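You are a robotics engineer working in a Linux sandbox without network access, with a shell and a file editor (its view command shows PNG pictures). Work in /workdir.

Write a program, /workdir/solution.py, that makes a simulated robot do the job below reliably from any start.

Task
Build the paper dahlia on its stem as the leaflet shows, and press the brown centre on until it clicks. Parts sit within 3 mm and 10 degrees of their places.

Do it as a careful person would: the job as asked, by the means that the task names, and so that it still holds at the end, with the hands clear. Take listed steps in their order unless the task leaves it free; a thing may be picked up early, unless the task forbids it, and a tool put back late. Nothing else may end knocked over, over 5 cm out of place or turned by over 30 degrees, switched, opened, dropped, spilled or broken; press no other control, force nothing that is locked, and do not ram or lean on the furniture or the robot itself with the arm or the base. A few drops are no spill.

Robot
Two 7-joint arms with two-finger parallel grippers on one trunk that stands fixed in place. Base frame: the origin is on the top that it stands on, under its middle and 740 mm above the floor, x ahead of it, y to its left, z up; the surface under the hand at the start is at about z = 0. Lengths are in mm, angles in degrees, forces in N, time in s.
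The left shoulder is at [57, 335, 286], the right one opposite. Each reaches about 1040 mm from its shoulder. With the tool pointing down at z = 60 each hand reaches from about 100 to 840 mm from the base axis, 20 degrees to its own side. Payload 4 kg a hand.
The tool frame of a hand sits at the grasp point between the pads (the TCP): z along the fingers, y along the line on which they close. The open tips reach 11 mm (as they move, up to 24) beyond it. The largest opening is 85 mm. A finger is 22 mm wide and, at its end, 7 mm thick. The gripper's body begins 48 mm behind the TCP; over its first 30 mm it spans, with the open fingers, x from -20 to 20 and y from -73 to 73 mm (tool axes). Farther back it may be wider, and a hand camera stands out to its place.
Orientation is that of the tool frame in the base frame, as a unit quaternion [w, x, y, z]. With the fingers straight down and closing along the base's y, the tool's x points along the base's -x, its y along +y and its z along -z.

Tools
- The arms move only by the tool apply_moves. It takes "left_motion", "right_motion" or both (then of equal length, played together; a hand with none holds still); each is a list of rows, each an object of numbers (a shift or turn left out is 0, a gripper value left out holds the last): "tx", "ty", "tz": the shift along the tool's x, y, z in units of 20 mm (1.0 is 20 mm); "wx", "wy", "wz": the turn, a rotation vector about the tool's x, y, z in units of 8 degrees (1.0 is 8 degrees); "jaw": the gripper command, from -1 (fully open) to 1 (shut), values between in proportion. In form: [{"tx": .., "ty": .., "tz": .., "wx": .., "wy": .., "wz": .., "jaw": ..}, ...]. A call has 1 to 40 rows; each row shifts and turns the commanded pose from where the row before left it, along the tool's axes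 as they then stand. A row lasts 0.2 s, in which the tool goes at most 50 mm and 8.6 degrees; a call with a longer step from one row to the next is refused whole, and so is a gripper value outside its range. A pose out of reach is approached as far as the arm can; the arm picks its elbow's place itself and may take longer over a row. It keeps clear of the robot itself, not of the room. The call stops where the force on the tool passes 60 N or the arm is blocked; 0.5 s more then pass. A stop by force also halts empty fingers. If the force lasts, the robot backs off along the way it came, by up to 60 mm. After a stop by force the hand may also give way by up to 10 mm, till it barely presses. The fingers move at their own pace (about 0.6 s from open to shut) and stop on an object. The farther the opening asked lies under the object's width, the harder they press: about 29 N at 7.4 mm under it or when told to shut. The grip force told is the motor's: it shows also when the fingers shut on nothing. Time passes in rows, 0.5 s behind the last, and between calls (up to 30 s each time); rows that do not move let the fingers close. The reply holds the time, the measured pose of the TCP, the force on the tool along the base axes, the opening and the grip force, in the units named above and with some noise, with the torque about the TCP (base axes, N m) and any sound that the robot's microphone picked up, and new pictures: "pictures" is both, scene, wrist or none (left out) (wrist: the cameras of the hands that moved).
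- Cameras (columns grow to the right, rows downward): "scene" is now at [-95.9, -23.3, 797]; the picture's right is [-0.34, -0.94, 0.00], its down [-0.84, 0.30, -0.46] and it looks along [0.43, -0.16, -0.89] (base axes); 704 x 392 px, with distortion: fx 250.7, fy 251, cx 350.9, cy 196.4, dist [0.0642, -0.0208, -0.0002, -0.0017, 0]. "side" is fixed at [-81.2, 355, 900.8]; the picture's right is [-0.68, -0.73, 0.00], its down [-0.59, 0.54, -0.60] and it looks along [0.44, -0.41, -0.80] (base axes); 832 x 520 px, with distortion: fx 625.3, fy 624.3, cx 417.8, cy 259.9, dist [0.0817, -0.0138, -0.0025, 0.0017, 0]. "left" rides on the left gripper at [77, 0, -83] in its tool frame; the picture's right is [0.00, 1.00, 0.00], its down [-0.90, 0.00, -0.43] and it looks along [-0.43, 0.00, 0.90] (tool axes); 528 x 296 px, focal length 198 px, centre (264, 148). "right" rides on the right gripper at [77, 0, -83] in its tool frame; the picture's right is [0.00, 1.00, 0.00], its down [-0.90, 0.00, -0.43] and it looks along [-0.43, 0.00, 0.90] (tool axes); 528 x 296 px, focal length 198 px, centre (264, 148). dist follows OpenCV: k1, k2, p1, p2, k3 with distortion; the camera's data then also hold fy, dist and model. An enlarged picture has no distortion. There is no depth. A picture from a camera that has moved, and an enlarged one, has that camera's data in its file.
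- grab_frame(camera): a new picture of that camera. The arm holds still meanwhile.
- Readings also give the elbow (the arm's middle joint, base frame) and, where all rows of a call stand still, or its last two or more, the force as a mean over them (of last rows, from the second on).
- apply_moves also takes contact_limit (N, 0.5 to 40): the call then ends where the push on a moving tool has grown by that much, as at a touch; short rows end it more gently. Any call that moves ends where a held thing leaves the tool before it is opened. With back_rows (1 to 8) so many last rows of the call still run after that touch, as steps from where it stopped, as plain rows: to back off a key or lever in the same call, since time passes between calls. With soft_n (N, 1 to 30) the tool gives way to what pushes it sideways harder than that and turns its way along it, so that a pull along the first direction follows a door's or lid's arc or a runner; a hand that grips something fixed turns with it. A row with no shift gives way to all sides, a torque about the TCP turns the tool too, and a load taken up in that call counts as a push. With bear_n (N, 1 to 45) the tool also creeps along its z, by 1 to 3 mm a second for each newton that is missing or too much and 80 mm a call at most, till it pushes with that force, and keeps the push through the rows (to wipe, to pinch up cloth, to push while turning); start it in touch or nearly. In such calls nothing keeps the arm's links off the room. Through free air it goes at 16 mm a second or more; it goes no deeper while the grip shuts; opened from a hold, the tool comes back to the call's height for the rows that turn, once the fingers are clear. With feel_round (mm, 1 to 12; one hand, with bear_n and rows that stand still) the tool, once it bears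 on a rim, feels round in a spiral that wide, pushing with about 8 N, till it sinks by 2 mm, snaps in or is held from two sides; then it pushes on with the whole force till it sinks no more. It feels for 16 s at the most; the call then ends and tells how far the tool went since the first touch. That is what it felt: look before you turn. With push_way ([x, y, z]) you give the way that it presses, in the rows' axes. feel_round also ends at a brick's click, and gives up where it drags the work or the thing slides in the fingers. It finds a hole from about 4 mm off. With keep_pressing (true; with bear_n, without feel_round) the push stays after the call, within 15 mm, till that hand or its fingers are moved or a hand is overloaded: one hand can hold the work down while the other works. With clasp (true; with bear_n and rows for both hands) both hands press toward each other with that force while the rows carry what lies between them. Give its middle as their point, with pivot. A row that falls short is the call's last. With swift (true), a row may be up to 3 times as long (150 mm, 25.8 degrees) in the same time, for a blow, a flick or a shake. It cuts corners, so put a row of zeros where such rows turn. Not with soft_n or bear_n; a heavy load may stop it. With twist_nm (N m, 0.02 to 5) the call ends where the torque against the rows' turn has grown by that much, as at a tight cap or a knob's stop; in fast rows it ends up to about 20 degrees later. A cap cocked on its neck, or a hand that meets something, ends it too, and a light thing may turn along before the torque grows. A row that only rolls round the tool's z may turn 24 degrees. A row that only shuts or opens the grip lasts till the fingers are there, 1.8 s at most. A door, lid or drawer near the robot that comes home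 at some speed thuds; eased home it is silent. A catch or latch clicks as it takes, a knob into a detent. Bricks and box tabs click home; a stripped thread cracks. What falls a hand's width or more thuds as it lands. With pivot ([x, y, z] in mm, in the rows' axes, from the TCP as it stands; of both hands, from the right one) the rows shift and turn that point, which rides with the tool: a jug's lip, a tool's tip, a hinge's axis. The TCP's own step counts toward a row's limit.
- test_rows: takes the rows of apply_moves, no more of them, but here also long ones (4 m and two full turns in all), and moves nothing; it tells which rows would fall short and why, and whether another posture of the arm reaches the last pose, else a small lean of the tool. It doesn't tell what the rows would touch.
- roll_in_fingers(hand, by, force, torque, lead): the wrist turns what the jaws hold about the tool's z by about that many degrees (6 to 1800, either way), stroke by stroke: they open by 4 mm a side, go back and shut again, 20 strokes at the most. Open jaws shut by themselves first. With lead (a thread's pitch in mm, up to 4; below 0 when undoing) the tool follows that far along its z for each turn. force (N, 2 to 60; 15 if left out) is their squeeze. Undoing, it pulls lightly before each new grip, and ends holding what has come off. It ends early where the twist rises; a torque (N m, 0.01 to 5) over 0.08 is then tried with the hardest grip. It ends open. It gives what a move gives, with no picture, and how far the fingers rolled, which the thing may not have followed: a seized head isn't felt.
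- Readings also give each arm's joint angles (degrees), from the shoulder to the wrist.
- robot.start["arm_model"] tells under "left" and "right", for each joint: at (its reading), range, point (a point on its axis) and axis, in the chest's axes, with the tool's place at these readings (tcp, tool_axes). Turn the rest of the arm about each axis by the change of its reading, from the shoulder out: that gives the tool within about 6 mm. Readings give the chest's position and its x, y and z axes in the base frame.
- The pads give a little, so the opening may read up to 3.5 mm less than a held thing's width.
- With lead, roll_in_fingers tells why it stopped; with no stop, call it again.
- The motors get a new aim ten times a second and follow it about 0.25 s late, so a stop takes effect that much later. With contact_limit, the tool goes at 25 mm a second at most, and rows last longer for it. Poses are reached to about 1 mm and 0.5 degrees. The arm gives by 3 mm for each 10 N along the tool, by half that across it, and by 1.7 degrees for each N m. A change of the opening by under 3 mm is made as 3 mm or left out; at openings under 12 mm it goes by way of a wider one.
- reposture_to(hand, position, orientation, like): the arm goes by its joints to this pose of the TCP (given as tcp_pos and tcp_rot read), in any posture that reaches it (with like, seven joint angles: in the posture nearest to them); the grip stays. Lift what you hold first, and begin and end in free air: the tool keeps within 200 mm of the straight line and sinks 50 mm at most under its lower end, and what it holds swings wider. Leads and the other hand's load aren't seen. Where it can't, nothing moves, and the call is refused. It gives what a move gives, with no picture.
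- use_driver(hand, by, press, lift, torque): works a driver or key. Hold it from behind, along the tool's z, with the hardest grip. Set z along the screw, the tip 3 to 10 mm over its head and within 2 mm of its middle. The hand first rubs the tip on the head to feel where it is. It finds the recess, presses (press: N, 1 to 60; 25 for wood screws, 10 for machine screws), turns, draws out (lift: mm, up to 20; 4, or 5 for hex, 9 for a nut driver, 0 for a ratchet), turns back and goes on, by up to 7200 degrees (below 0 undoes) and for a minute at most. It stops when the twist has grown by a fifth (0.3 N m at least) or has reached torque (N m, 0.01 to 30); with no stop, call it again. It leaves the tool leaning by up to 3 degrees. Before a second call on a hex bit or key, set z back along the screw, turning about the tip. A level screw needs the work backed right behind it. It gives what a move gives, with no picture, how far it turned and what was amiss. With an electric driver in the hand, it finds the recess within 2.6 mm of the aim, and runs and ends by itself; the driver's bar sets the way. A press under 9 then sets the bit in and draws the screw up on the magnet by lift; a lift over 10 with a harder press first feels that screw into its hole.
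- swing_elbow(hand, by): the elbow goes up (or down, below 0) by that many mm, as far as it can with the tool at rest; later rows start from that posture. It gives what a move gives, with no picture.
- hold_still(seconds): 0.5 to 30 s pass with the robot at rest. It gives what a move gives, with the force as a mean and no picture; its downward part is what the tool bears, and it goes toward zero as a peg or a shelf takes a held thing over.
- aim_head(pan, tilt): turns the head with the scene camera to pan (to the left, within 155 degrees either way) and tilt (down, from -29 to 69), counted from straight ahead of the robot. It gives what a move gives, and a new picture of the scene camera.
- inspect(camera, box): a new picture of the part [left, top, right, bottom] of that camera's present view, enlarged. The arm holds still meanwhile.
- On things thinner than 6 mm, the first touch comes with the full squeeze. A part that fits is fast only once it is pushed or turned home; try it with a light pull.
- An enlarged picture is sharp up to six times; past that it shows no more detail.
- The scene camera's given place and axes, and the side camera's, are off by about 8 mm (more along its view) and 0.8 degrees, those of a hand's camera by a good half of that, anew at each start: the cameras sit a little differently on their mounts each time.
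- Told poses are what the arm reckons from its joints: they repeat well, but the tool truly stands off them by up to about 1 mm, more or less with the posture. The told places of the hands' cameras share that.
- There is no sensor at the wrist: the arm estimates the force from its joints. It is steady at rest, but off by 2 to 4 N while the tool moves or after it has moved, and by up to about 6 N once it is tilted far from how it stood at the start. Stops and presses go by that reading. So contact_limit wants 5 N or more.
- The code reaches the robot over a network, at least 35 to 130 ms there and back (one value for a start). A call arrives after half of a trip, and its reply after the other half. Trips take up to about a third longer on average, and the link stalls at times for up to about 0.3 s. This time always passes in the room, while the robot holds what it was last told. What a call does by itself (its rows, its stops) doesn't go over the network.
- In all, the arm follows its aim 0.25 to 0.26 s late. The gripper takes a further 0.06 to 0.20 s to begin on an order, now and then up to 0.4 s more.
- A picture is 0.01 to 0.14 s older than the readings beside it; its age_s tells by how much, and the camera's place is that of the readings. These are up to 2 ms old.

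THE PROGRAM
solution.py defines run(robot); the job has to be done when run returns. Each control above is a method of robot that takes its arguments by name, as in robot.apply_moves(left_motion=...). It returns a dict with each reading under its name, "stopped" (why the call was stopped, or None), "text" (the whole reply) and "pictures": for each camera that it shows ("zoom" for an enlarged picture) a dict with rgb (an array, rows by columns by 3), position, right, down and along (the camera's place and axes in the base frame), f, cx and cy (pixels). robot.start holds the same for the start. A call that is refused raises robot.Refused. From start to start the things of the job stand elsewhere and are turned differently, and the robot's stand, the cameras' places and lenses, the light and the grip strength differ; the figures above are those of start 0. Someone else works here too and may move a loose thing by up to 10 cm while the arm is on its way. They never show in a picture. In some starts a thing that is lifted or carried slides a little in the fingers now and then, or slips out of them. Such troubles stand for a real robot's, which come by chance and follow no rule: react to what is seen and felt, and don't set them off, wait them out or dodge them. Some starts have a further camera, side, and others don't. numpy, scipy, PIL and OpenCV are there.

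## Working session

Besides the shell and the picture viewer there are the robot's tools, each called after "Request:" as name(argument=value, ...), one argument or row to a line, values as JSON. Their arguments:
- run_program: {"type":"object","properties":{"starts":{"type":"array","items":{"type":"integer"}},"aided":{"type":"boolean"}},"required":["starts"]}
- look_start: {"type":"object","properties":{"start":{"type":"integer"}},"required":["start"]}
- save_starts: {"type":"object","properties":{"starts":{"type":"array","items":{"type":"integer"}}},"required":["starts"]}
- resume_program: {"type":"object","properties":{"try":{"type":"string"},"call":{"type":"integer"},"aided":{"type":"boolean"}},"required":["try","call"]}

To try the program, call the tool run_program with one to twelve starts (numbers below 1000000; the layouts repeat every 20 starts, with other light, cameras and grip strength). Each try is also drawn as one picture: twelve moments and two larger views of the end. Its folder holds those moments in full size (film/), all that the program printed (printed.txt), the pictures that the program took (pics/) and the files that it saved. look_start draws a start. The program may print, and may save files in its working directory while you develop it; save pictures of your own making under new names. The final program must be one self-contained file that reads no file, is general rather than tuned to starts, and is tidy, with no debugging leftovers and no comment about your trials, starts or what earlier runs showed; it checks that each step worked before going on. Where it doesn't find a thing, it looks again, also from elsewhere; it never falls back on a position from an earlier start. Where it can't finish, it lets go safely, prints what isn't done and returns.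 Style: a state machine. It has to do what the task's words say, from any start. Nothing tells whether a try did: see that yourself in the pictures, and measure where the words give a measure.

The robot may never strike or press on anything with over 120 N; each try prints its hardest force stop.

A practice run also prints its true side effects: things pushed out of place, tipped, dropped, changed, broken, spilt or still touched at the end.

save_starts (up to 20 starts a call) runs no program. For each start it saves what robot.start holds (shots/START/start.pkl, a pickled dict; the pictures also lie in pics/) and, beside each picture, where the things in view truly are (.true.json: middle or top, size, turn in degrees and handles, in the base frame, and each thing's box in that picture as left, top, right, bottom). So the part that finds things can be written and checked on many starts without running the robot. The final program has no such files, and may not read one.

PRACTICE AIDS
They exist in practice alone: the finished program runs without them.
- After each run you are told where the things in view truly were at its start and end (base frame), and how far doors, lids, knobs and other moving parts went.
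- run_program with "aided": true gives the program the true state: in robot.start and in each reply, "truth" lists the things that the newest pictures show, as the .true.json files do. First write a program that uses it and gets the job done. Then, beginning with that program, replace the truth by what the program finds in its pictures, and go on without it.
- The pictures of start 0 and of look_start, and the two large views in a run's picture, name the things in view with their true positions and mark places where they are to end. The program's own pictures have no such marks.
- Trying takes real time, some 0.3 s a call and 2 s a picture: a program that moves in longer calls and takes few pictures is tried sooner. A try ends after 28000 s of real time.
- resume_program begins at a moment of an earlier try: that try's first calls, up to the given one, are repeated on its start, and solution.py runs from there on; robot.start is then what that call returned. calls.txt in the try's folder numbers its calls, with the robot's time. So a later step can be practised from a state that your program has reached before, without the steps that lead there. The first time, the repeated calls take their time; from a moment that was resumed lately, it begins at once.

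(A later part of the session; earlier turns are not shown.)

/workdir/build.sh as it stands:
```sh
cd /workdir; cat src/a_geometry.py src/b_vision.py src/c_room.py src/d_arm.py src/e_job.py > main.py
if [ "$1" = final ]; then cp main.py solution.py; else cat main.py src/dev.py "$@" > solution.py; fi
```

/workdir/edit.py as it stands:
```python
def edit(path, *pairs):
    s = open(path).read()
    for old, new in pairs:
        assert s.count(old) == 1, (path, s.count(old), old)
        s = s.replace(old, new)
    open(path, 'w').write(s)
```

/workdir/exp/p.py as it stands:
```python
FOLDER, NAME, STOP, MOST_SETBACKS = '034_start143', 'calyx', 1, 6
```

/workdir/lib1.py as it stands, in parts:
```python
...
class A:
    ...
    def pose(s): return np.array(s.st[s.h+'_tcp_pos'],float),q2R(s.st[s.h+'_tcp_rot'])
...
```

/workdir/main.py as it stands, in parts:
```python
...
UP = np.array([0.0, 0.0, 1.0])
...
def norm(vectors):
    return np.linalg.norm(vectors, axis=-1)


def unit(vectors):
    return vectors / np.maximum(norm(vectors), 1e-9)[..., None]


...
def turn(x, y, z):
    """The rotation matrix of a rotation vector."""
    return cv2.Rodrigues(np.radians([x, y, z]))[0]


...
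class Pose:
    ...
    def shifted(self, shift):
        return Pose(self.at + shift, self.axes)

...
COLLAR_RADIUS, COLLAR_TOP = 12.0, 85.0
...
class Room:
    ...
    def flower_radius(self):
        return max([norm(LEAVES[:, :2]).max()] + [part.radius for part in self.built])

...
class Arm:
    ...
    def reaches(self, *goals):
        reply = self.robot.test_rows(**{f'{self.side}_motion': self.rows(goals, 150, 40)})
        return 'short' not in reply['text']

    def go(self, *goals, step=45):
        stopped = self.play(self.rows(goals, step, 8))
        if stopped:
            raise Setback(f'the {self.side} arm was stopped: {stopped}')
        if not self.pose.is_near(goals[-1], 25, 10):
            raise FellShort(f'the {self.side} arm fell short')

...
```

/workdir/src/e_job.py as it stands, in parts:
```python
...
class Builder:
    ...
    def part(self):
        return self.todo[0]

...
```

```bash
cd /workdir; sed -n 340,700p src/e_job.py; cat src/dev.py
```

```text
        self.arm.rise(step=8)
        self.arm.unwind()
        return State.RECOVER

    def recover(self):
        """Gets the hand clear and picks the job up where it stands."""
        arm = self.arm
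        if self.holding:
            arm.rise(step=8)
            worth_trying = self.setbacks % 4 and self.well_held(MOST_SKEW + 6)
            return State.ALIGN if worth_trying else State.SET_DOWN
        if self.held is not None:
            self.let_go(self.grip.width + 4)
        elif arm.pose.at[2] < TRAVEL_HEIGHT - 10:
            arm.go(arm.pose.shifted(BACK_OFF * arm.pose.axis), step=10)
        return State.FIND if self.calibrated else State.SURVEY

    def step_back(self):
        """Takes up the last finished step of the leaflet again."""
        self.todo.insert(0, self.room.built.pop())
        self.found = self.room.seat(self.part)
        self.steps_back, self.setbacks = self.steps_back + 1, 0
        return State.VERIFY

    def withdraw(self):
        """Gets clear, puts down what is still held, and parks both arms."""
        def put_down():
            if self.holding:
                self.set_down()

        steps = [self.recover, put_down, put_down] if self.todo else []
        for step in steps + [arm.park for arm in self.arms]:
            try:
                step()
            except (Setback, self.robot.Refused) as setback:
                print(f'While withdrawing: {setback}')

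    # Looking -----------------------------------------------------------------------------------

    def look_from_head(self, hidden=()):
        for arm in self.arms:
            arm.park()
        pan = (0, 12, -12)[self.setbacks % 3]
        whole = View(self.robot.aim_head(pan=pan, tilt=60)['pictures']['scene'])
        middle, half = whole.project(np.array([330, 0, 0])), whole.focal * [0.85, 0.45]
        picture = white_balanced(enlarge(self.robot, 'scene', middle, half, whole.size))
        return View(picture, np.append(self.scene_shift @ whole.camera.axes, np.zeros(3)), hidden)

    def look_twice(self, lead, radius):
        """Views of a place from two sides, or none if no hand gets there."""
        hands, views = self.choose(self.viewpoints(lead)), []
        on_flower = lead[2] > COLLAR_TOP
        for hand in hands:
            self.arm.set_opening(WIDE_OPEN)
            self.arm.travel(hand)
            view = self.arm.look(lead, radius, self.lookalikes() if on_flower else self.fixtures())
            if on_flower and self.part is CENTRE:
                view.keep_dark(CENTRE.colour, 10 * view.scale(lead))
            views.append(view)
        return views

    def fixtures(self):
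        """The bodies that no loose part on the table can be seen through."""
        return [self.room.leaflet_body(), *self.room.flower_bodies()]

    def lookalikes(self):
        """The bodies that share a colour with the part."""
        leaves = [self.room.stand(LEAVES)] if self.part is CALYX else []
        return [self.room.leaflet_body(), *leaves]

    def search(self, top):
        """Yields places to examine: as seen from the head, the flower, as seen from the hands."""
        yield from top.sightings(self.part)[:3]
        flower = self.room.seat(self.part)(UP * 10)
        views = self.look_twice(flower, self.room.flower_radius() + 25)
        middle = colour_middle(self.part, views, flower)
        yield flower if middle is None or norm(middle - flower) > 120 else middle
        for arm, (x, y, winding) in product(self.arms, SEARCH_SHOTS):
            self.use(arm).travel(arm.wound((x, y * arm.sign, 320), winding))
            arm.set_opening(WIDE_OPEN)
            yield from TopView(arm.look(hidden=self.fixtures())).sightings(self.part)[:2]

    def see_on_stem(self, part, *guesses):
        arm, seat = self.arm, self.room.seat(part)
        arm.travel(arm.wound(seat.at + UP * 150, WORKING_WINDING))
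        arm.set_opening(WIDE_OPEN)
        view = arm.look(seat(part.middle), part.radius + 15)
        seated = [seat.shifted(arm.bias).spun(spin) for spin in np.arange(0, part.period, 6)]
        return match(part, [view], [*guesses, *seated])

    def measure_held(self):
        """Sees how the part sits in the fingers, and returns its pose."""
        arm = self.arm
        pose, share = self.match_held(self.held)
        if share < self.least_share:
            pose, _ = locate(self.part, [arm.look()], arm.pose.at)
            pose, share = self.match_held(arm.pose.inverse() @ pose)
        if share < self.least_share or norm(pose.at - arm.pose.at) > 60 + self.grip.out:
            raise Setback('it is not in the fingers as it should be')
        self.held = arm.pose.inverse() @ pose
        return pose

    def match_held(self, held):
        """Matches the part near this pose in the hand, allowing for a slide between the pads."""
        def guesses(slides, skews, spins):
            pinch = held(UP * self.grip.pinch)
            return [arm.pose @ held.turned([0, skew, 0], pinch).shifted([slide, 0, 0]).spun(spin)
                    for slide, skew, spin in product(slides, skews, spins if part.is_ring else [0])]

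        arm, part = self.arm, self.part
        view = arm.look((arm.pose @ held)(part.middle), part.radius + 15)
        view.focal[0] *= 1 - self.grip.give
        self.check_held()
        fit = match(part, [view], guesses([0], (0, -6, 6), (0, -7, 7)))
        if fit[1] > SURE_SHARE:
            return fit
        wider = guesses((-4, 4), (0, -10, 10, -22, 22), np.arange(0, part.period, 10))
        return max(fit, match(part, [view], wider), key=lambda fit: fit[1])

    def drifted_rings(self):
        """The petal rings under the present part that have been turned out of true."""
        view = self.arm.look(self.room.seat(LARGE).at, LARGEST.radius + 10)
        part, pose, drifted = self.part, self.found, []
        for ring in self.room.built[:0:-1]:
            view.hide(part, pose)
            seat, give = self.room.seat(ring).shifted(self.arm.bias), (1.5, 1.5, 2, 2, 2, 4)
            turned = [seat.spun(spin) for spin in np.arange(6, ring.period, 6)]
            true, other = match(ring, [view], [seat], give), match(ring, [view], turned, give)
            part, (pose, share) = ring, other if other[1] > true[1] + 0.1 else true
            if share > GOOD_SHARE and abs(self.misturn(ring, pose)) > MOST_DRIFT:
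                drifted.append(ring)
        return drifted

    def on_stem(self, pose):
        x, y, z = self.room.stand.inverse()(pose.at)
        return np.hypot(x, y) < 5 and COLLAR_TOP - 5 < z < PIN_TOP and pose.tilt < 15

    def misturn(self, part, pose):
        return wrap(pose.yaw - self.room.stand.yaw, part.period)

    def spun_like(self, pose, other):
        """The same pose of the part, spun about its axis to be as near to the other as can be."""
        spin = (pose.inverse() @ other).yaw
        return pose.spun(spin - wrap(spin, self.part.period))

    def heard_click(self):
        return any(word in arm.sounds for arm in self.arms for word in ('click', 'snap'))

    # Handling ----------------------------------------------------------------------------------

    def use(self, arm):
        if arm is not self.arm:
            self.arm.park()
            self.arm = arm
        return arm

    def grip_on_stem(self):
        arm, part = self.arm, self.part
        upright = Pose(self.found.at).spun(self.found.yaw)
        hand = self.spun_like(upright, arm.pose) @ grasp_of(part, 0, 0)
        arm.set_opening(part.grip.width + 5)
        arm.settle(hand.raised_to(self.room.stand.at[2] + PIN_TOP + BACK_OFF + 15))
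        if arm.feel(hand.shifted(8 * UP).at - arm.pose.at) > 3:
            raise Setback('something is in the way of the fingers')
        self.close_on(self.found, hand)

    def close_on(self, pose, hand):
        """Feels the last few mm down to the hand's pose, and grips the part that lies at pose."""
        arm, grip = self.arm, self.grip
        arm.settle(hand.shifted(8 * hand.axis))
        if arm.feel(-8 * hand.axis, limit=5) > grip.bite + min(self.setbacks / 4, 1):
            raise Setback('the fingers do not get deep enough')
        arm.close(grip)
        if not arm.holds(grip):
            arm.set_opening(grip.width + 4)
            raise Setback('the fingers have not closed on it')
        self.held = arm.pose.inverse() @ pose

    def check_held(self):
        if not self.holding:
            raise Setback('it has left the fingers')

    def well_held(self, most_skew):
        grip = self.grip
        bite = self.held(UP * grip.pinch)[2] + finger_length(grip.width)
        return self.held.tilt < most_skew and bite < grip.bite + 11

    def let_go(self, opening):
        arm = self.arm
        arm.set_opening(opening)
        self.held = None
        arm.go(arm.pose.shifted(BACK_OFF * arm.pose.axis), step=8)

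    def hand_for(self, place, like):
        """The hand's pose that holds the part true at a place and is nearest in turn to like."""
        true = self.spun_like(Pose(place, self.room.stand.axes), like @ self.held)
        return true @ self.held.inverse()

    # Planning: each option is a cost, an arm and a way of hand poses ---------------------------

    def viewpoints(self, lead):
        """Pairs of poses over a place, best for a hand that can also get down there and sees past
        the flower. Where there is no room for an upright hand, it leans away from the nearer base.
        """
        base = min((arm.shoulder for arm in self.arms), key=lambda shoulder: norm(shoulder - lead))
        outward = unit((lead - base) * [1, 1, 0])
        for arm, winding, slope in product(self.arms, range(50, 240, 20), (0, 0.35)):
            axis = UP + slope * outward
            above = lead + max(TRAVEL_HEIGHT - lead[2], 110) * axis
            hands = [arm.wound(above, winding + more).turned(lean_to(axis), above)
                     for more in (0, 80)]
            cameras = np.array([hand(HAND_CAMERA.at) for hand in hands])
            outlook = min(norm((cameras - self.room.stand.at)[:, :2]).min(), 220)
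            cramped = np.clip(25 - arm.slack(Pose(lead + UP * 20)), 0, 30)
            yield 0.1 * (cramped - outlook) + 30 * slope, arm, hands

    def grasp_options(self):
        """Straight grasps are best. The stamens are taken with two long ones on each pad."""
        part, pose = self.part, self.found
        level_pinch = bearing(np.cross(UP, pose.axis) @ pose.axes) - 90 if pose.tilt > 3 else 0
        first, pitch = (0, part.period) if part is STAMENS else (level_pinch, 15)
        spins = first + np.arange(0, 360, pitch)
        floor = pose(part.points)[:, 2].min()
        fingers = np.vstack(finger_bodies(part.grip.width)[:2])
        for spin, skew in product(spins, HUB_SKEWS if part.grip.on_hub else OUTSIDE_SKEWS):
            hand = pose @ grasp_of(part, spin, skew)
            if hand.tilt < MOST_LEAN and hand(fingers)[:, 2].min() > floor - 2:
                for arm in self.arms:
                    yield abs(skew) + 10 * (abs(skew) > MOST_SKEW), arm, way_down(hand, hand.axis)

    def rim_options(self):
        """The flat calyx is taken aslant, as it has to be turned farther than a cupped ring."""
        skew = 25 if self.part is CALYX else 0
        for spin, arm in product(np.arange(0, 359, self.part.period), self.arms):
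            hand = self.found @ rim_grasp_of(self.part, spin, skew)
            if hand.tilt < MOST_LEAN:
                yield 0, arm, way_down(hand, hand.axis)

    def drag_options(self):
        """The fingertips go down behind the part's core and draw it to where there is most room."""
        core = self.found(UP * HUB_HEIGHT / 2)
        outward = unit((core - self.room.stand.at) * [1, 1, 0])
        for pull in circle(1, 0, 12):
            cost = self.crowding(core + DRAG_LENGTH * pull) + self.crowding(core + 30 * pull)
            tips = core - (self.part.grip.width / 2 + 12) * pull
            for arm, slope, spin in product(self.arms, (0, 0.25, 0.5), range(0, 360, 30)):
                tips_up = Pose(tips, turn(*lean_to(UP + slope * outward))).spun(spin)
                hand = tips_up @ Pose(UP * finger_length(0))
                way = *way_down(hand, hand.axis), hand.shifted(DRAG_LENGTH * pull)
                yield cost + 5 * slope, arm, way

    def set_down_options(self):
        """Best so that the part comes to rest upright, else on its side, else however it hangs.

        A ring that is held by its rim is swung over and stood on edge, so that it tips upright.
        """
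        part, room, held, tipping = self.part, self.room, self.held, self.grip.out > 0
        costs, most = (TIPPING_COSTS, MOST_TIPPING_LEAN) if tipping else (RESTING_COSTS, MOST_LEAN)
        skew = wrap(np.degrees(np.arctan2(-held.axis[0], held.axis[2])) - 90) + 90
        leans = {skew - np.copysign(tilt, skew): cost for tilt, cost in costs.items()}
        leans = {0: 200, **{lean: cost for lean, cost in leans.items() if abs(lean) < most}}
        fingers = np.vstack(finger_bodies(self.grip.width)[:2])
        for x, y in product(range(-300, 301, 50), range(-100, 101, 50)):
            spot = room.mat((x, y, 0))
            if room.space(spot) < part.radius + 15 or room.mat_margin(spot) < 30:
                continue
            cost = self.crowding(spot) + 0.02 * norm((spot - self.arm.pose.at)[:2])
            for lean, spin in product(leans, range(0, 360, 20)):
                hand = Pose(axes=turn(0, 0, spin) @ turn(0, lean, 0))
                points = (hand @ held)(part.points)
                under = [*points[:, :2].mean(0), min(points[:, 2].min(), hand(fingers)[:, 2].min())]
                hand = hand.shifted(spot - under)
                way = way_down(hand, UP)
                if tipping:
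                    hand = hand.shifted(-0.8 * part.radius * unit(hand.axis * [1, 1, 0]))
                    swung = hand.raised_to(TIPPING_HEIGHT)
                    way = Pose(swung.at).spun(swung.yaw), swung, *way_down(hand, UP)[1:]
                yield cost + leans[lean], self.arm, way

    def crowding(self, spot):
        """What it costs that a spot on the table is near things, the mat's edge or a shoulder."""
        room, radius = self.room, self.part.radius
        slack = max(arm.slack(Pose(spot).raised_to(40)) for arm in self.arms)
        return (0.1 * max(radius + 60 - room.space(spot), 0) + 0.3 * max(30 - slack, 0)
                + 0.1 * max(radius - room.mat_margin(spot), 0)
                + 0.3 * max(150 - norm((spot - room.stand.at)[:2]), 0))

    def awkwardness(self, arm, way):
        """What it costs that a way runs close to things or to the limits of the arm."""
        slack, winding = min(arm.slack(hand) for hand in way), arm.winding(way[-1])
        elbow_goes_wide = way[-1].tilt > MOST_LEAN and abs(way[-1](WRIST)[1]) > 230
        if slack < 0 or not 40 < winding < 320 or elbow_goes_wide:
            return np.inf
        balls = np.array([hand(HAND_BALLS[:, :3]) for hand in way])
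        centres = np.vstack([np.linspace(*ends, 5) for ends in zip(balls, balls[1:])])
        gap = min(self.room.clearance(centres, HAND_BALLS[:, 3]).min(),
                  (centres[..., 2] - HAND_BALLS[:, 3]).min() - MAT_TOP)
        if gap < 4:
            return np.inf
        failures = sum(way[-1].is_near(hand, 30, 20) for hand in self.shunned)
        from_other_arm = norm((way[-1](WRIST) - arm.shoulder * [1, -1, 1])[:2])
        return (6 * failures + 0.25 * max(30 - gap, 0) + 0.1 * max(25 - slack, 0)
                + 0.05 * max(260 - from_other_arm, 0) + 0.01 * abs(winding - 150)
                + 0.004 * norm(way[-1].at - arm.shoulder))

    def choose(self, options):
        """Takes the arm of the cheapest way that is clear and in reach, and returns that way."""
        queue = [(cost, index, False, arm, way) for index, (cost, arm, way) in enumerate(options)]
        heapq.heapify(queue)
        refused = []
        while queue and queue[0][0] < np.inf and len(refused) < 40:
            cost, index, rated, arm, way = heapq.heappop(queue)
            wrist = way[-1](WRIST)
            if not rated:
                heapq.heappush(queue, (cost + self.awkwardness(arm, way), index, True, arm, way))
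            elif not any(arm is other and norm(wrist - place) < 12 for other, place in refused):
                if self.use(arm).reaches(*way, *way[-2::-1]):
                    self.chosen = way
                    return way
                refused.append((arm, wrist))
        return []


def run(robot):
    Builder(robot).run()


# ======== development only ========
import time as _time, pickle as _pickle
np.set_printoptions(precision=1, suppress=True, linewidth=200)
_T = {'truth': {}, 't': 0, 'n': 0, 'calls': 0, 'state': '', 'b': None}
_log = open('log.txt', 'w'); _print = print
def print(*a):
    _print(*a, file=_log, flush=True)
    s = ' '.join(map(str, a))
    if s[0] not in ' [': _print(s[:160])
_NAMES = {CENTRE.name: 'flower centre'}
class _Spy:
    def __init__(s, r): s._r = r; s.start = r.start; s.Refused = r.Refused
    def __getattr__(s, n):
        f = getattr(s._r, n)
        def g(**k):
            o = f(**k); _T['calls'] += 1
            for t in o.get('truth') or []: _T['truth'][t['name']] = t
            for h in ('left', 'right'): _T[h] = o.get(h + '_joint angles', _T.get(h, 0))
            _T['t'] = o.get('time', _T['t'])
            for h in ('left', 'right'):
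                e = o.get(h + '_elbow')
                if e is not None and (abs(e[1]) > 560 or e[2] < 150): print('     #%d ELBOW' % _T['calls'], h, e)
            if n == 'test_rows' and 'short' in o['text']: print('     test_rows:', o['text'][:230])
            if o.get('stopped') or o.get('heard') or 'short' in o['text'] and n != 'test_rows':
                h = 'left' if 'left_motion' in k else 'right' if 'right_motion' in k else _T['b'].arm.side
                why = (o.get('stopped') or '').replace('the force on the tool changed by as much as was asked', 'touch').split(';')[0]
                print('     #%d t=%s %s stopped=%s heard=%s' % (_T['calls'], _T['t'], n, why[:150], o.get('heard')), o.get(h + '_tcp_pos'), o.get(h + '_ft_force'), 'w', o.get(h + '_width'), [l[:200] for l in o['text'].split('\n') if 'short' in l])
            return o
        return g
def _tr(part):
    t = _T['truth'].get(_NAMES.get(part.name, part.name))
    return '' if not t else ' TRUE c%s yaw %s tilt %s z%s' % (t['centre'], t['yaw'], t['tilt'], t['foot_top_z'])
def _ps(p): return 'at%s lean%s yaw %.1f' % (p.at, lean_to(p.axis)[:2], p.yaw)
_vinit = View.__init__
def _vi(self, picture, mount=np.zeros(6), hidden=()):
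    _vinit(self, picture, mount, hidden); self.args = ({k: v for k, v in picture.items() if k != 'rgb'}, mount, hidden); self.rgb = np.asarray(picture['rgb'], np.uint8)
View.__init__ = _vi
def _save(views, part, pose, extra):
    ims = []
    for view in views:
        im = (255 * (view.image / 255) ** .65).astype(np.uint8)[:, :, ::-1].copy()
        cv2.drawContours(im, cv2.findContours((view.usable < .5).astype(np.uint8), cv2.RETR_LIST, cv2.CHAIN_APPROX_NONE)[0], -1, (255, 0, 0), 1)
        for p in view.project(pose(part_edges(part)(view, pose)[0])): cv2.circle(im, tuple(int(x) for x in np.round(np.clip(p, -1e4, 1e4) * 4)), 3, (255, 255, 0), -1, shift=2)
        ims.append(im)
    _T['n'] += 1; name = 'd%03d_%s_%s' % (_T['n'], _T['state'], part.name.split()[0])
    cv2.imwrite(name + '.jpg', np.vstack(ims), [cv2.IMWRITE_JPEG_QUALITY, 90])
    _pickle.dump(dict(views=[(cv2.imencode('.png', v.rgb)[1], *v.args) for v in views], part=part.name, pose=(pose.at, pose.axes), hand=(_T['b'].arm.pose.at, _T['b'].arm.pose.axes),
                      truth=_T['truth'].get(_NAMES.get(part.name, part.name)), **extra), open(name + '.pkl', 'wb'))
_match = match
def match(part, views, guesses, *a):
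    p, s = _match(part, views, guesses, *a); _save(views, part, p, dict(guess=(guesses[0].at, guesses[0].axes), share=s)); b = _T['b']
    print('   d%03d %.2f' % (_T['n'], s), _ps(p), '| rel ' + _ps(b.arm.pose.inverse() @ p) + ' w %s' % b.arm.opening if b.held is not None else '', _tr(part))
    return p, s
_cal = calibrate
def calibrate(views, rough):
    m, s, sh = _cal(views, rough); print('   mount', np.round(m, 2).tolist(), 'stand', np.round(s.at, 2).tolist(), 'from', rough.at, 'share %.2f' % sh); return m, s, sh
_choose = Builder.choose
def _ch(self, options):
    t0 = _time.process_time(); way = _choose(self, options); arm = self.arm
    if way: print('   choose', arm.side, _ps(way[-1]), 'wind %.0f slack %.0f' % (arm.winding(way[-1]), arm.slack(way[-1])), 'skew %.0f' % (self.found.inverse() @ way[-1]).tilt if _T['state'] == 'grasp' else '', '%.1fs' % (_time.process_time() - t0))
    else: print('   choose: none')
    return way
Builder.choose = _ch
_close = Arm.close
def _cl(self, grip):
    _close(self, grip); print('   closed asked %.1f width %s force %s' % (self.asked_opening, self.opening, self.grip_force))
Arm.close = _cl
_feel = Arm.feel
def _fe(self, shift, limit=6):
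    left = _feel(self, shift, limit); print('   feel', shift, 'left %.1f' % left, self.pose.at); return left
Arm.feel = _fe
def _wrap_state(name):
    f = getattr(Builder, name)
    def g(self):
        _T['state'] = name; _T['b'] = self; print('[%s] %s #%d t=%s %s' % (name, self.part.name, _T['calls'], _T['t'], self.arm.side)); r = f(self)
        if name == 'find': print('   joints', [np.round(_T.get(a.side, 0)).astype(int).tolist() for a in self.arms])
        if name == 'survey': print('   mat', _ps(self.room.mat), self.room.mat_reach, 'stand', self.room.stand.at, 'leaflet', _ps(self.room.leaflet), self.room.leaflet_reach)
        return r
    setattr(Builder, name, g)
for _s in State:
    if hasattr(Builder, _s.name.lower()): _wrap_state(_s.name.lower())
def run(robot):
    Builder(_Spy(robot)).run()
```

```bash
cd /workdir; grep -n -B12 -A12 "fell short" runs/038_start143/log.txt | cut -c1-260 | head -60; echo; grep -n -B10 -A6 "fell short" runs/034_start145/log.txt | cut -c1-260 | head -50
```

```text
2-   joints [[-47, 11, -27, 75, 5, 95, 132], [118, -10, 140, 77, 6, 95, 133]]
3-[examine] calyx #3 t=171.1 left
4-   choose left at[ 300.6 -119.3  230. ] lean[0. 0.] yaw 108.2 wind 170 slack 150  0.0s
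5-   d001 0.91 at[ 293.2 -109.5   49.6] lean[ 31.8 -41.6] yaw -132.7   TRUE c[289.0, -111.0, 54.0] yaw -127.0 tilt 53 z[1.0, 107.0]
6-[grasp] calyx #11 t=180.8 left
7-   choose left at[ 275.7 -124.3   66.8] lean[ 19.  -46.5] yaw 106.7 wind 197 slack 174 skew 12 0.1s
8-   d002 1.00 at[ 293.3 -109.2   51. ] lean[ 32.6 -41.6] yaw -132.8   TRUE c[289.0, -111.0, 54.0] yaw -127.0 tilt 53 z[1.0, 107.0]
9-   feel [ 26.5  11.1 -23.7] left -1.2 [ 270.9 -126.5   72.1]
10-   feel [ 5.7  2.4 -5.1] left 0.8 [ 275.6 -124.7   68.5]
11-   closed asked 10.8 width 18.8 force 29.1
12-[lift] calyx #30 t=204.2 left
13-     #31 t=205.3 apply_moves stopped= heard=None [273.0, -129.1, 88.7] [-0.4, -0.1, 0.0] w 18.8 ['left hand out of reach, approached as far as the arm can: row 3 (row 3: the arm would meet the other arm; short by 5.0 mm and 0.0 degrees)']
14:calyx, lift: the left arm fell short
15-[unwind] calyx #31 t=205.3 left
16-[recover] calyx #34 t=219.0 left
17-STOP  TRUE c[426.0, 263.0, 356.0] yaw 142.0 tilt 12 z[337.0, 375.0]
18-The dahlia is built and its centre has clicked on.

27-   choose left at[298.3 -81.9 230. ] lean[0. 0.] yaw 110.1 wind 170 slack 180  0.0s
28-   d004 0.99 at[290.6 -76.   42.8] lean[ 24.4 -35.1] yaw 94.1   TRUE c[289.0, -78.0, 47.0] yaw 34.0 tilt 42 z[5.0, 89.0]
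29-[grasp] calyx #109 t=136.6 left
30-   choose left at[274.9 -87.4  63.1] lean[ 20.2 -34.5] yaw 78.7 wind 164 slack 199 skew 4 0.1s
31-   d005 0.97 at[290.9 -75.5  43.6] lean[ 23.5 -35.5] yaw 93.7   TRUE c[289.0, -78.0, 47.0] yaw 34.0 tilt 42 z[5.0, 89.0]
32-   feel [ 21.   11.3 -28.4] left -1.4 [271.7 -88.5  69.4]
33-   feel [ 4.5  2.5 -6.1] left -0.7 [275.5 -87.   63.5]
34-   closed asked 10.8 width 20.0 force 27.8
35-[lift] calyx #122 t=155.6 left
36-     #123 t=157.6 apply_moves stopped= heard=None [250.6, -136.9, 90.1] [3.2, 2.2, -1.0] w 20.0 ['left hand out of reach, approached as far as the arm can: row 7 (row 7: the arm would meet the other arm; short by 3.0 mm and 0.0 degrees)']
37:calyx, lift: the left arm fell short
38-[unwind] calyx #123 t=157.6 left
39-[recover] calyx #126 t=169.8 left
40-[align] calyx #126 t=169.8 left
41-   d006 0.96 at[313.3 -25.5 173. ] lean[0.3 0.4] yaw 88.9 | rel at[  3.2   1.1 -29.1] lean[ 0.5 -4.1] yaw 14.7 w 20.0  TRUE c[314.0, -26.0, 179.0] yaw 29.0 tilt 1 z[172.0, 185.0]
42-[thread] calyx #130 t=175.2 left
43-   feel [ -0.  -0. -75.] left -1.0 [314.8 -26.8 126.2]
```

```bash
cd /workdir; cp -r src src_v7; python3 - <<'E'
from edit import edit
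edit('src/e_job.py',
("""        arm = self.arm
        way = [arm.pose.shifted(UP * 55)]
        outward = (self.found.at - self.room.stand.at) * [1, 1, 0]
        overhang = self.room.flower_radius() + self.part.radius + 12 - norm(outward)
        if overhang > 0 and self.found.at[2] < COLLAR_TOP:
            way = [arm.pose.shifted(UP * 20), arm.pose.shifted(UP * 30 + overhang * unit(outward))]
        arm.go(*way, step=12)
""",
"""        \"\"\"Takes the part up, drawing it out first if it lies under the flower or its leaves.\"\"\"
        arm = self.arm
        way = [arm.pose.shifted(UP * 55)]
        outward = (self.found.at - self.room.stand.at) * [1, 1, 0]
        overhang = self.room.flower_radius() + self.part.radius + 12 - norm(outward)
        if overhang > 0 and self.found.at[2] < COLLAR_TOP:
            raised, shift = arm.pose.shifted(UP * 20), UP * 10 + overhang * unit(outward)
            ends = [raised.shifted(turn(0, 0, veer) @ shift) for veer in (0, 35, -35, 60, -60)]
            way = [raised, next((end for end in ends if arm.reaches(raised, end)), ends[0])]
        arm.go(*way, step=12)
"""))
E
sed -n 1,60p exp/resume.py; cat exp/go.py; grep -n "^\[" runs/034_start149/log.txt | sed -n 1,40p
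echo "FOLDER, NAME, STOP, MOST_SETBACKS = '034_start149', 'largest', 1, 6" > exp/p.py; sh build.sh exp/p.py exp/resume.py exp/go.py
```

```text
import re as _re
def _nums(s): return [float(x) for x in _re.findall(r'-?\d+\.?\d*', s)]
def resumed(robot, folder, name):
    lines = open('/workdir/runs/%s/log.txt' % folder).read().split('\n')
    b = Builder(_Spy(robot)); _T['b'] = b
    n = _nums(next(l for l in lines if l.startswith('   mat at')))
    room = b.room = Room.__new__(Room)
    room.mat, room.mat_reach = Pose(n[0:3]).spun(n[5]), np.array(n[6:8])
    room.stand = Pose(n[8:11], room.mat.axes); room.leaflet, room.leaflet_reach = Pose(n[11:14]).spun(n[16]), n[17]
    ms = [_nums(l) for l in lines if l.startswith('   mount')][-2:]
    middle = np.mean([m[6:9] for m in ms], 0)
    for arm, m in zip(b.arms, ms): arm.mount = np.array(m[:6]); arm.bias = np.array(m[6:9]) - middle
    b.scene_shift = middle - room.stand.at; room.move_stand_to(middle); b.calibrated = True
    k = [p.name.split()[0] for p in LEAFLET_ORDER].index(name)
    room.built, b.todo, room.loose = list(LEAFLET_ORDER[:k]), list(LEAFLET_ORDER[k:]), {}
    return b

def run(robot):
    b = resumed(robot, FOLDER, NAME); first = b.part
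    b.survey = lambda: State.FIND
    if STOP:
        def stop(): print('STOP', _tr(first)); return State.DONE
        b.align = stop; b.withdraw = lambda: None
    b.run()
1:[survey] calyx #0 t=0 left
3:[calibrate] calyx #4 t=7.3 left
6:[find] calyx #55 t=65.6 right
8:[examine] calyx #60 t=72.4 right
11:[grasp] calyx #67 t=81.9 left
17:[lift] calyx #83 t=102.6 left
19:[align] calyx #88 t=107.3 left
21:[thread] calyx #95 t=114.7 left
23:[seat] calyx #96 t=123.4 left
26:[verify] calyx #101 t=129.1 left
28:[find] largest petal ring #109 t=135.8 left
30:[examine] largest petal ring #112 t=141.0 left
33:[grasp] largest petal ring #119 t=151.6 right
39:[lift] largest petal ring #139 t=182.3 left
41:[align] largest petal ring #144 t=187.0 left
44:[recover] largest petal ring #148 t=192.8 left
45:[find] largest petal ring #150 t=195.6 left
47:[examine] largest petal ring #153 t=200.3 left
50:[grasp] largest petal ring #160 t=211.0 right
56:[lift] largest petal ring #179 t=240.9 left
58:[align] largest petal ring #184 t=247.0 left
61:[thread] largest petal ring #198 t=262.1 left
63:[seat] largest petal ring #199 t=269.7 left
67:[verify] largest petal ring #207 t=278.2 left
69:[find] large petal ring #215 t=285.0 left
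71:[examine] large petal ring #218 t=290.4 left
74:[grasp] large petal ring #225 t=299.2 right
80:[lift] large petal ring #242 t=322.5 right
82:[align] large petal ring #247 t=328.1 right
85:[thread] large petal ring #260 t=342.7 right
87:[seat] large petal ring #261 t=349.8 right
90:[verify] large petal ring #266 t=355.9 right
94:[find] medium petal ring #274 t=362.0 right
96:[examine] medium petal ring #277 t=366.6 right
99:[grasp] medium petal ring #284 t=375.6 left
106:[lift] medium petal ring #306 t=406.6 right
108:[align] medium petal ring #311 t=411.3 right
112:[recover] medium petal ring #315 t=417.7 right
113:[find] medium petal ring #317 t=420.6 right
115:[examine] medium petal ring #320 t=425.5 right
```

```bash
cd /workdir; sed 's/b.survey = lambda: State.FIND/b.survey = lambda: State.FIND; b.setbacks = 1/' exp/go.py > exp/go2.py; echo "FOLDER, NAME, STOP, MOST_SETBACKS = '034_start149', 'largest', 0, 16" > exp/p.py; sh build.sh exp/p.py exp/resume.py exp/go2.py; sed -n 140,156p runs/034_start149/calls.txt | cut -c1-140
```

```text
140 183.9 s apply_moves
141 184.1 s test_rows
142 185.8 s apply_moves
143 187.0 s hold_still
144 187.2 s inspect
145 189.3 s apply_moves
146 190.5 s apply_moves
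147 191.7 s hold_still
148 192.8 s apply_moves
149 193.8 s apply_moves
150 195.6 s apply_moves
151 199.2 s apply_moves
152 200.3 s aim_head
153 200.5 s inspect
154 200.7 s test_rows
155 204.9 s apply_moves
156 206.1 s hold_still
```

Request:
resume_program(
  try="034_start149",
  call=150,
  aided=true,
)

```text
start 149: the program ran to its end; ended at 944 s after 566 calls; force stops 0; side effects: none; picture: runs/039_start149/film.png
truly, at the start (base frame, mm): calyx middle [252.0, -164.0, 14.0], turned -13.0 degrees; largest petal ring middle [412.0, 144.0, 16.0], turned 92.0 degrees; large petal ring middle [422.0, -237.0, 20.0], turned -90.0 degrees; medium petal ring middle [251.0, 282.0, 24.0], turned 167.0 degrees; small petal ring middle [241.0, 144.0, 25.0], turned 95.0 degrees; stamen ring middle [196.0, -306.0, 15.0], turned 158.0 degrees; flower centre middle [477.0, 298.0, 23.0], turned -164.0 degrees; dahlia stem stand middle [315.0, -25.0, 86.0], turned -90.0 degrees; dahlia leaflet middle [630.0, -24.0, 133.0], turned -91.0 degrees; dahlia project board middle [360.0, -25.0, 5.0], turned -90.0 degrees
truly, at the end (base frame, mm): calyx middle [314.0, -26.0, 99.0], turned -28.0 degrees; largest petal ring middle [317.0, -26.0, 110.0], turned 15.0 degrees; large petal ring middle [316.0, -26.0, 125.0], turned 15.0 degrees; medium petal ring middle [314.0, -26.0, 139.0], turned -148.0 degrees; small petal ring middle [314.0, -26.0, 150.0], turned 150.0 degrees; stamen ring middle [314.0, -26.0, 156.0], turned 90.0 degrees; flower centre middle [314.0, -26.0, 168.0], turned 118.0 degrees
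small petal ring, align: the left arm was stopped: stopped in row 4 (left hand): the held thing left the tool; the commanded pose is now the measured one
brown centre, grasp: the fingers have not closed on it
The dahlia is built and its centre has clicked on.
```

```bash
cd /workdir; grep -n -A14 "recheck" runs/039_start149/log.txt | cut -c1-220 | head -50; grep -n -B12 -A8 "not closed on it" runs/039_start149/log.txt | cut -c1-220
```

```text
6:[recheck] largest petal ring #10 t=211.2 right
7-   d002 0.88 at[314.3 -24.5  93.7] lean[-0.3 -0.5] yaw -47.8   TRUE c[315.0, -25.0, 99.0] yaw -48.0 tilt 0 z[94.0, 104.0]
8-[verify] calyx #13 t=217.2 right
9-   d003 0.89 at[314.3 -24.4  93.7] lean[-0.3 -0.5] yaw -47.8   TRUE c[315.0, -25.0, 99.0] yaw -48.0 tilt 0 z[94.0, 104.0]
10-[regrip] calyx #16 t=219.7 right
11-   feel [ -1.   -0.8 -94.5] left -1.3 [314.8 -24.4 128.3]
12-   feel [-0. -0. -8.] left 0.7 [314.2 -24.3 122.2]
13-   closed asked 11.4 width 19.9 force 43.0
14-[thread] calyx #34 t=247.3 right
15-   feel [0.  0.  4.3] left 1.3 [314.2 -24.5 125.3]
16-[seat] calyx #35 t=248.6 right
17-   d004 0.89 at[314.8 -25.6  96.6] lean[0.1 0.4] yaw -47.8 | rel at[  1.1  -0.2 -28.8] lean[-0.2  0.6] yaw -0.1 w 19.9  TRUE c[315.0, -25.0, 102.0] yaw -48.0 tilt 0 z[97.0, 108.0]
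18-   d005 0.86 at[314.7 -25.2  97. ] lean[0.2 0.3] yaw -30.5 | rel at[  0.9   0.2 -28.8] lean[-0.1  0.6] yaw -0.2 w 19.9  TRUE c[315.0, -25.0, 103.0] yaw -30.0 tilt 0 z[97.0, 108.0]
19-   feel [-0.  -0.  -3.5] left 0.3 [313.9 -24.7 122.6]
20-[verify] calyx #43 t=257.5 right
199-   d066 0.97 at[315.5 -25.6 103.8] lean[-0.3  0.2] yaw -87.6   TRUE c[317.0, -25.0, 110.0] yaw 15.0 tilt 0 z[104.0, 117.0]
200-[find] brown centre #447 t=794.4 left
201-   joints [[-76, 34, -96, 74, 35, 106, 100], [-15, 9, 15, 76, -3, 95, 140]]
202-[examine] brown centre #450 t=801.4 left
203-   choose left at[486.2 305.  230. ] lean[0. 0.] yaw 146.0 wind 150 slack 225  0.0s
204-   d067 0.95 at[478.2 298.8   7.6] lean[-0.3 -0.2] yaw -4.3   TRUE c[477.0, 298.0, 23.0] yaw -164.0 tilt 0 z[9.0, 36.0]
205-[grasp] brown centre #457 t=810.5 left
206-   choose left at[478.  299.1  45.4] lean[-0.3 -0.2] yaw 145.7 wind 150 slack 175 skew 0 0.1s
207-   d068 0.98 at[477.8 299.1   8.4] lean[-0.2 -0.5] yaw -4.1   TRUE c[477.0, 298.0, 23.0] yaw -164.0 tilt 0 z[9.0, 36.0]
208-   feel [  0.1   0.1 -37. ] left 0.5 [477.6 300.   54.7]
209-   feel [ 0.1 -0.  -8. ] left -0.3 [477.4 299.7  45.3]
210-   closed asked 10.6 width 10.5 force 0.0
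211:brown centre, grasp: the fingers have not closed on it
212-[recover] brown centre #494 t=853.4 left
213-[find] brown centre #495 t=855.0 left
214-   joints [[-75, 32, -92, 74, 34, 105, 102], [-15, 9, 15, 76, -3, 95, 140]]
215-[examine] brown centre #500 t=861.2 left
216-   choose left at[388.6 288.4 230. ] lean[0. 0.] yaw 142.0 wind 150 slack 168  0.0s
217-   d069 0.96 at[383.4 281.7   7.3] lean[-0.4 -0.1] yaw -8.1   TRUE c[382.0, 281.0, 23.0] yaw -146.0 tilt 0 z[9.0, 36.0]
218-[grasp] brown centre #508 t=870.9 left
219-   choose left at[383.3 281.9  45.2] lean[-0.4 -0.1] yaw 141.9 wind 151 slack 85 skew 0 0.1s
```

```bash
cd /workdir; sh build.sh; cat chkend.py; ls runs/039_start149 | grep -v "^d[0-9]"; awk 'length>100' main.py
```

```text
"""usage: paste of the 'truly, at the end' lines on stdin"""
calls.txt
film
film.png
log.txt
pics
printed.txt
solution.py
```

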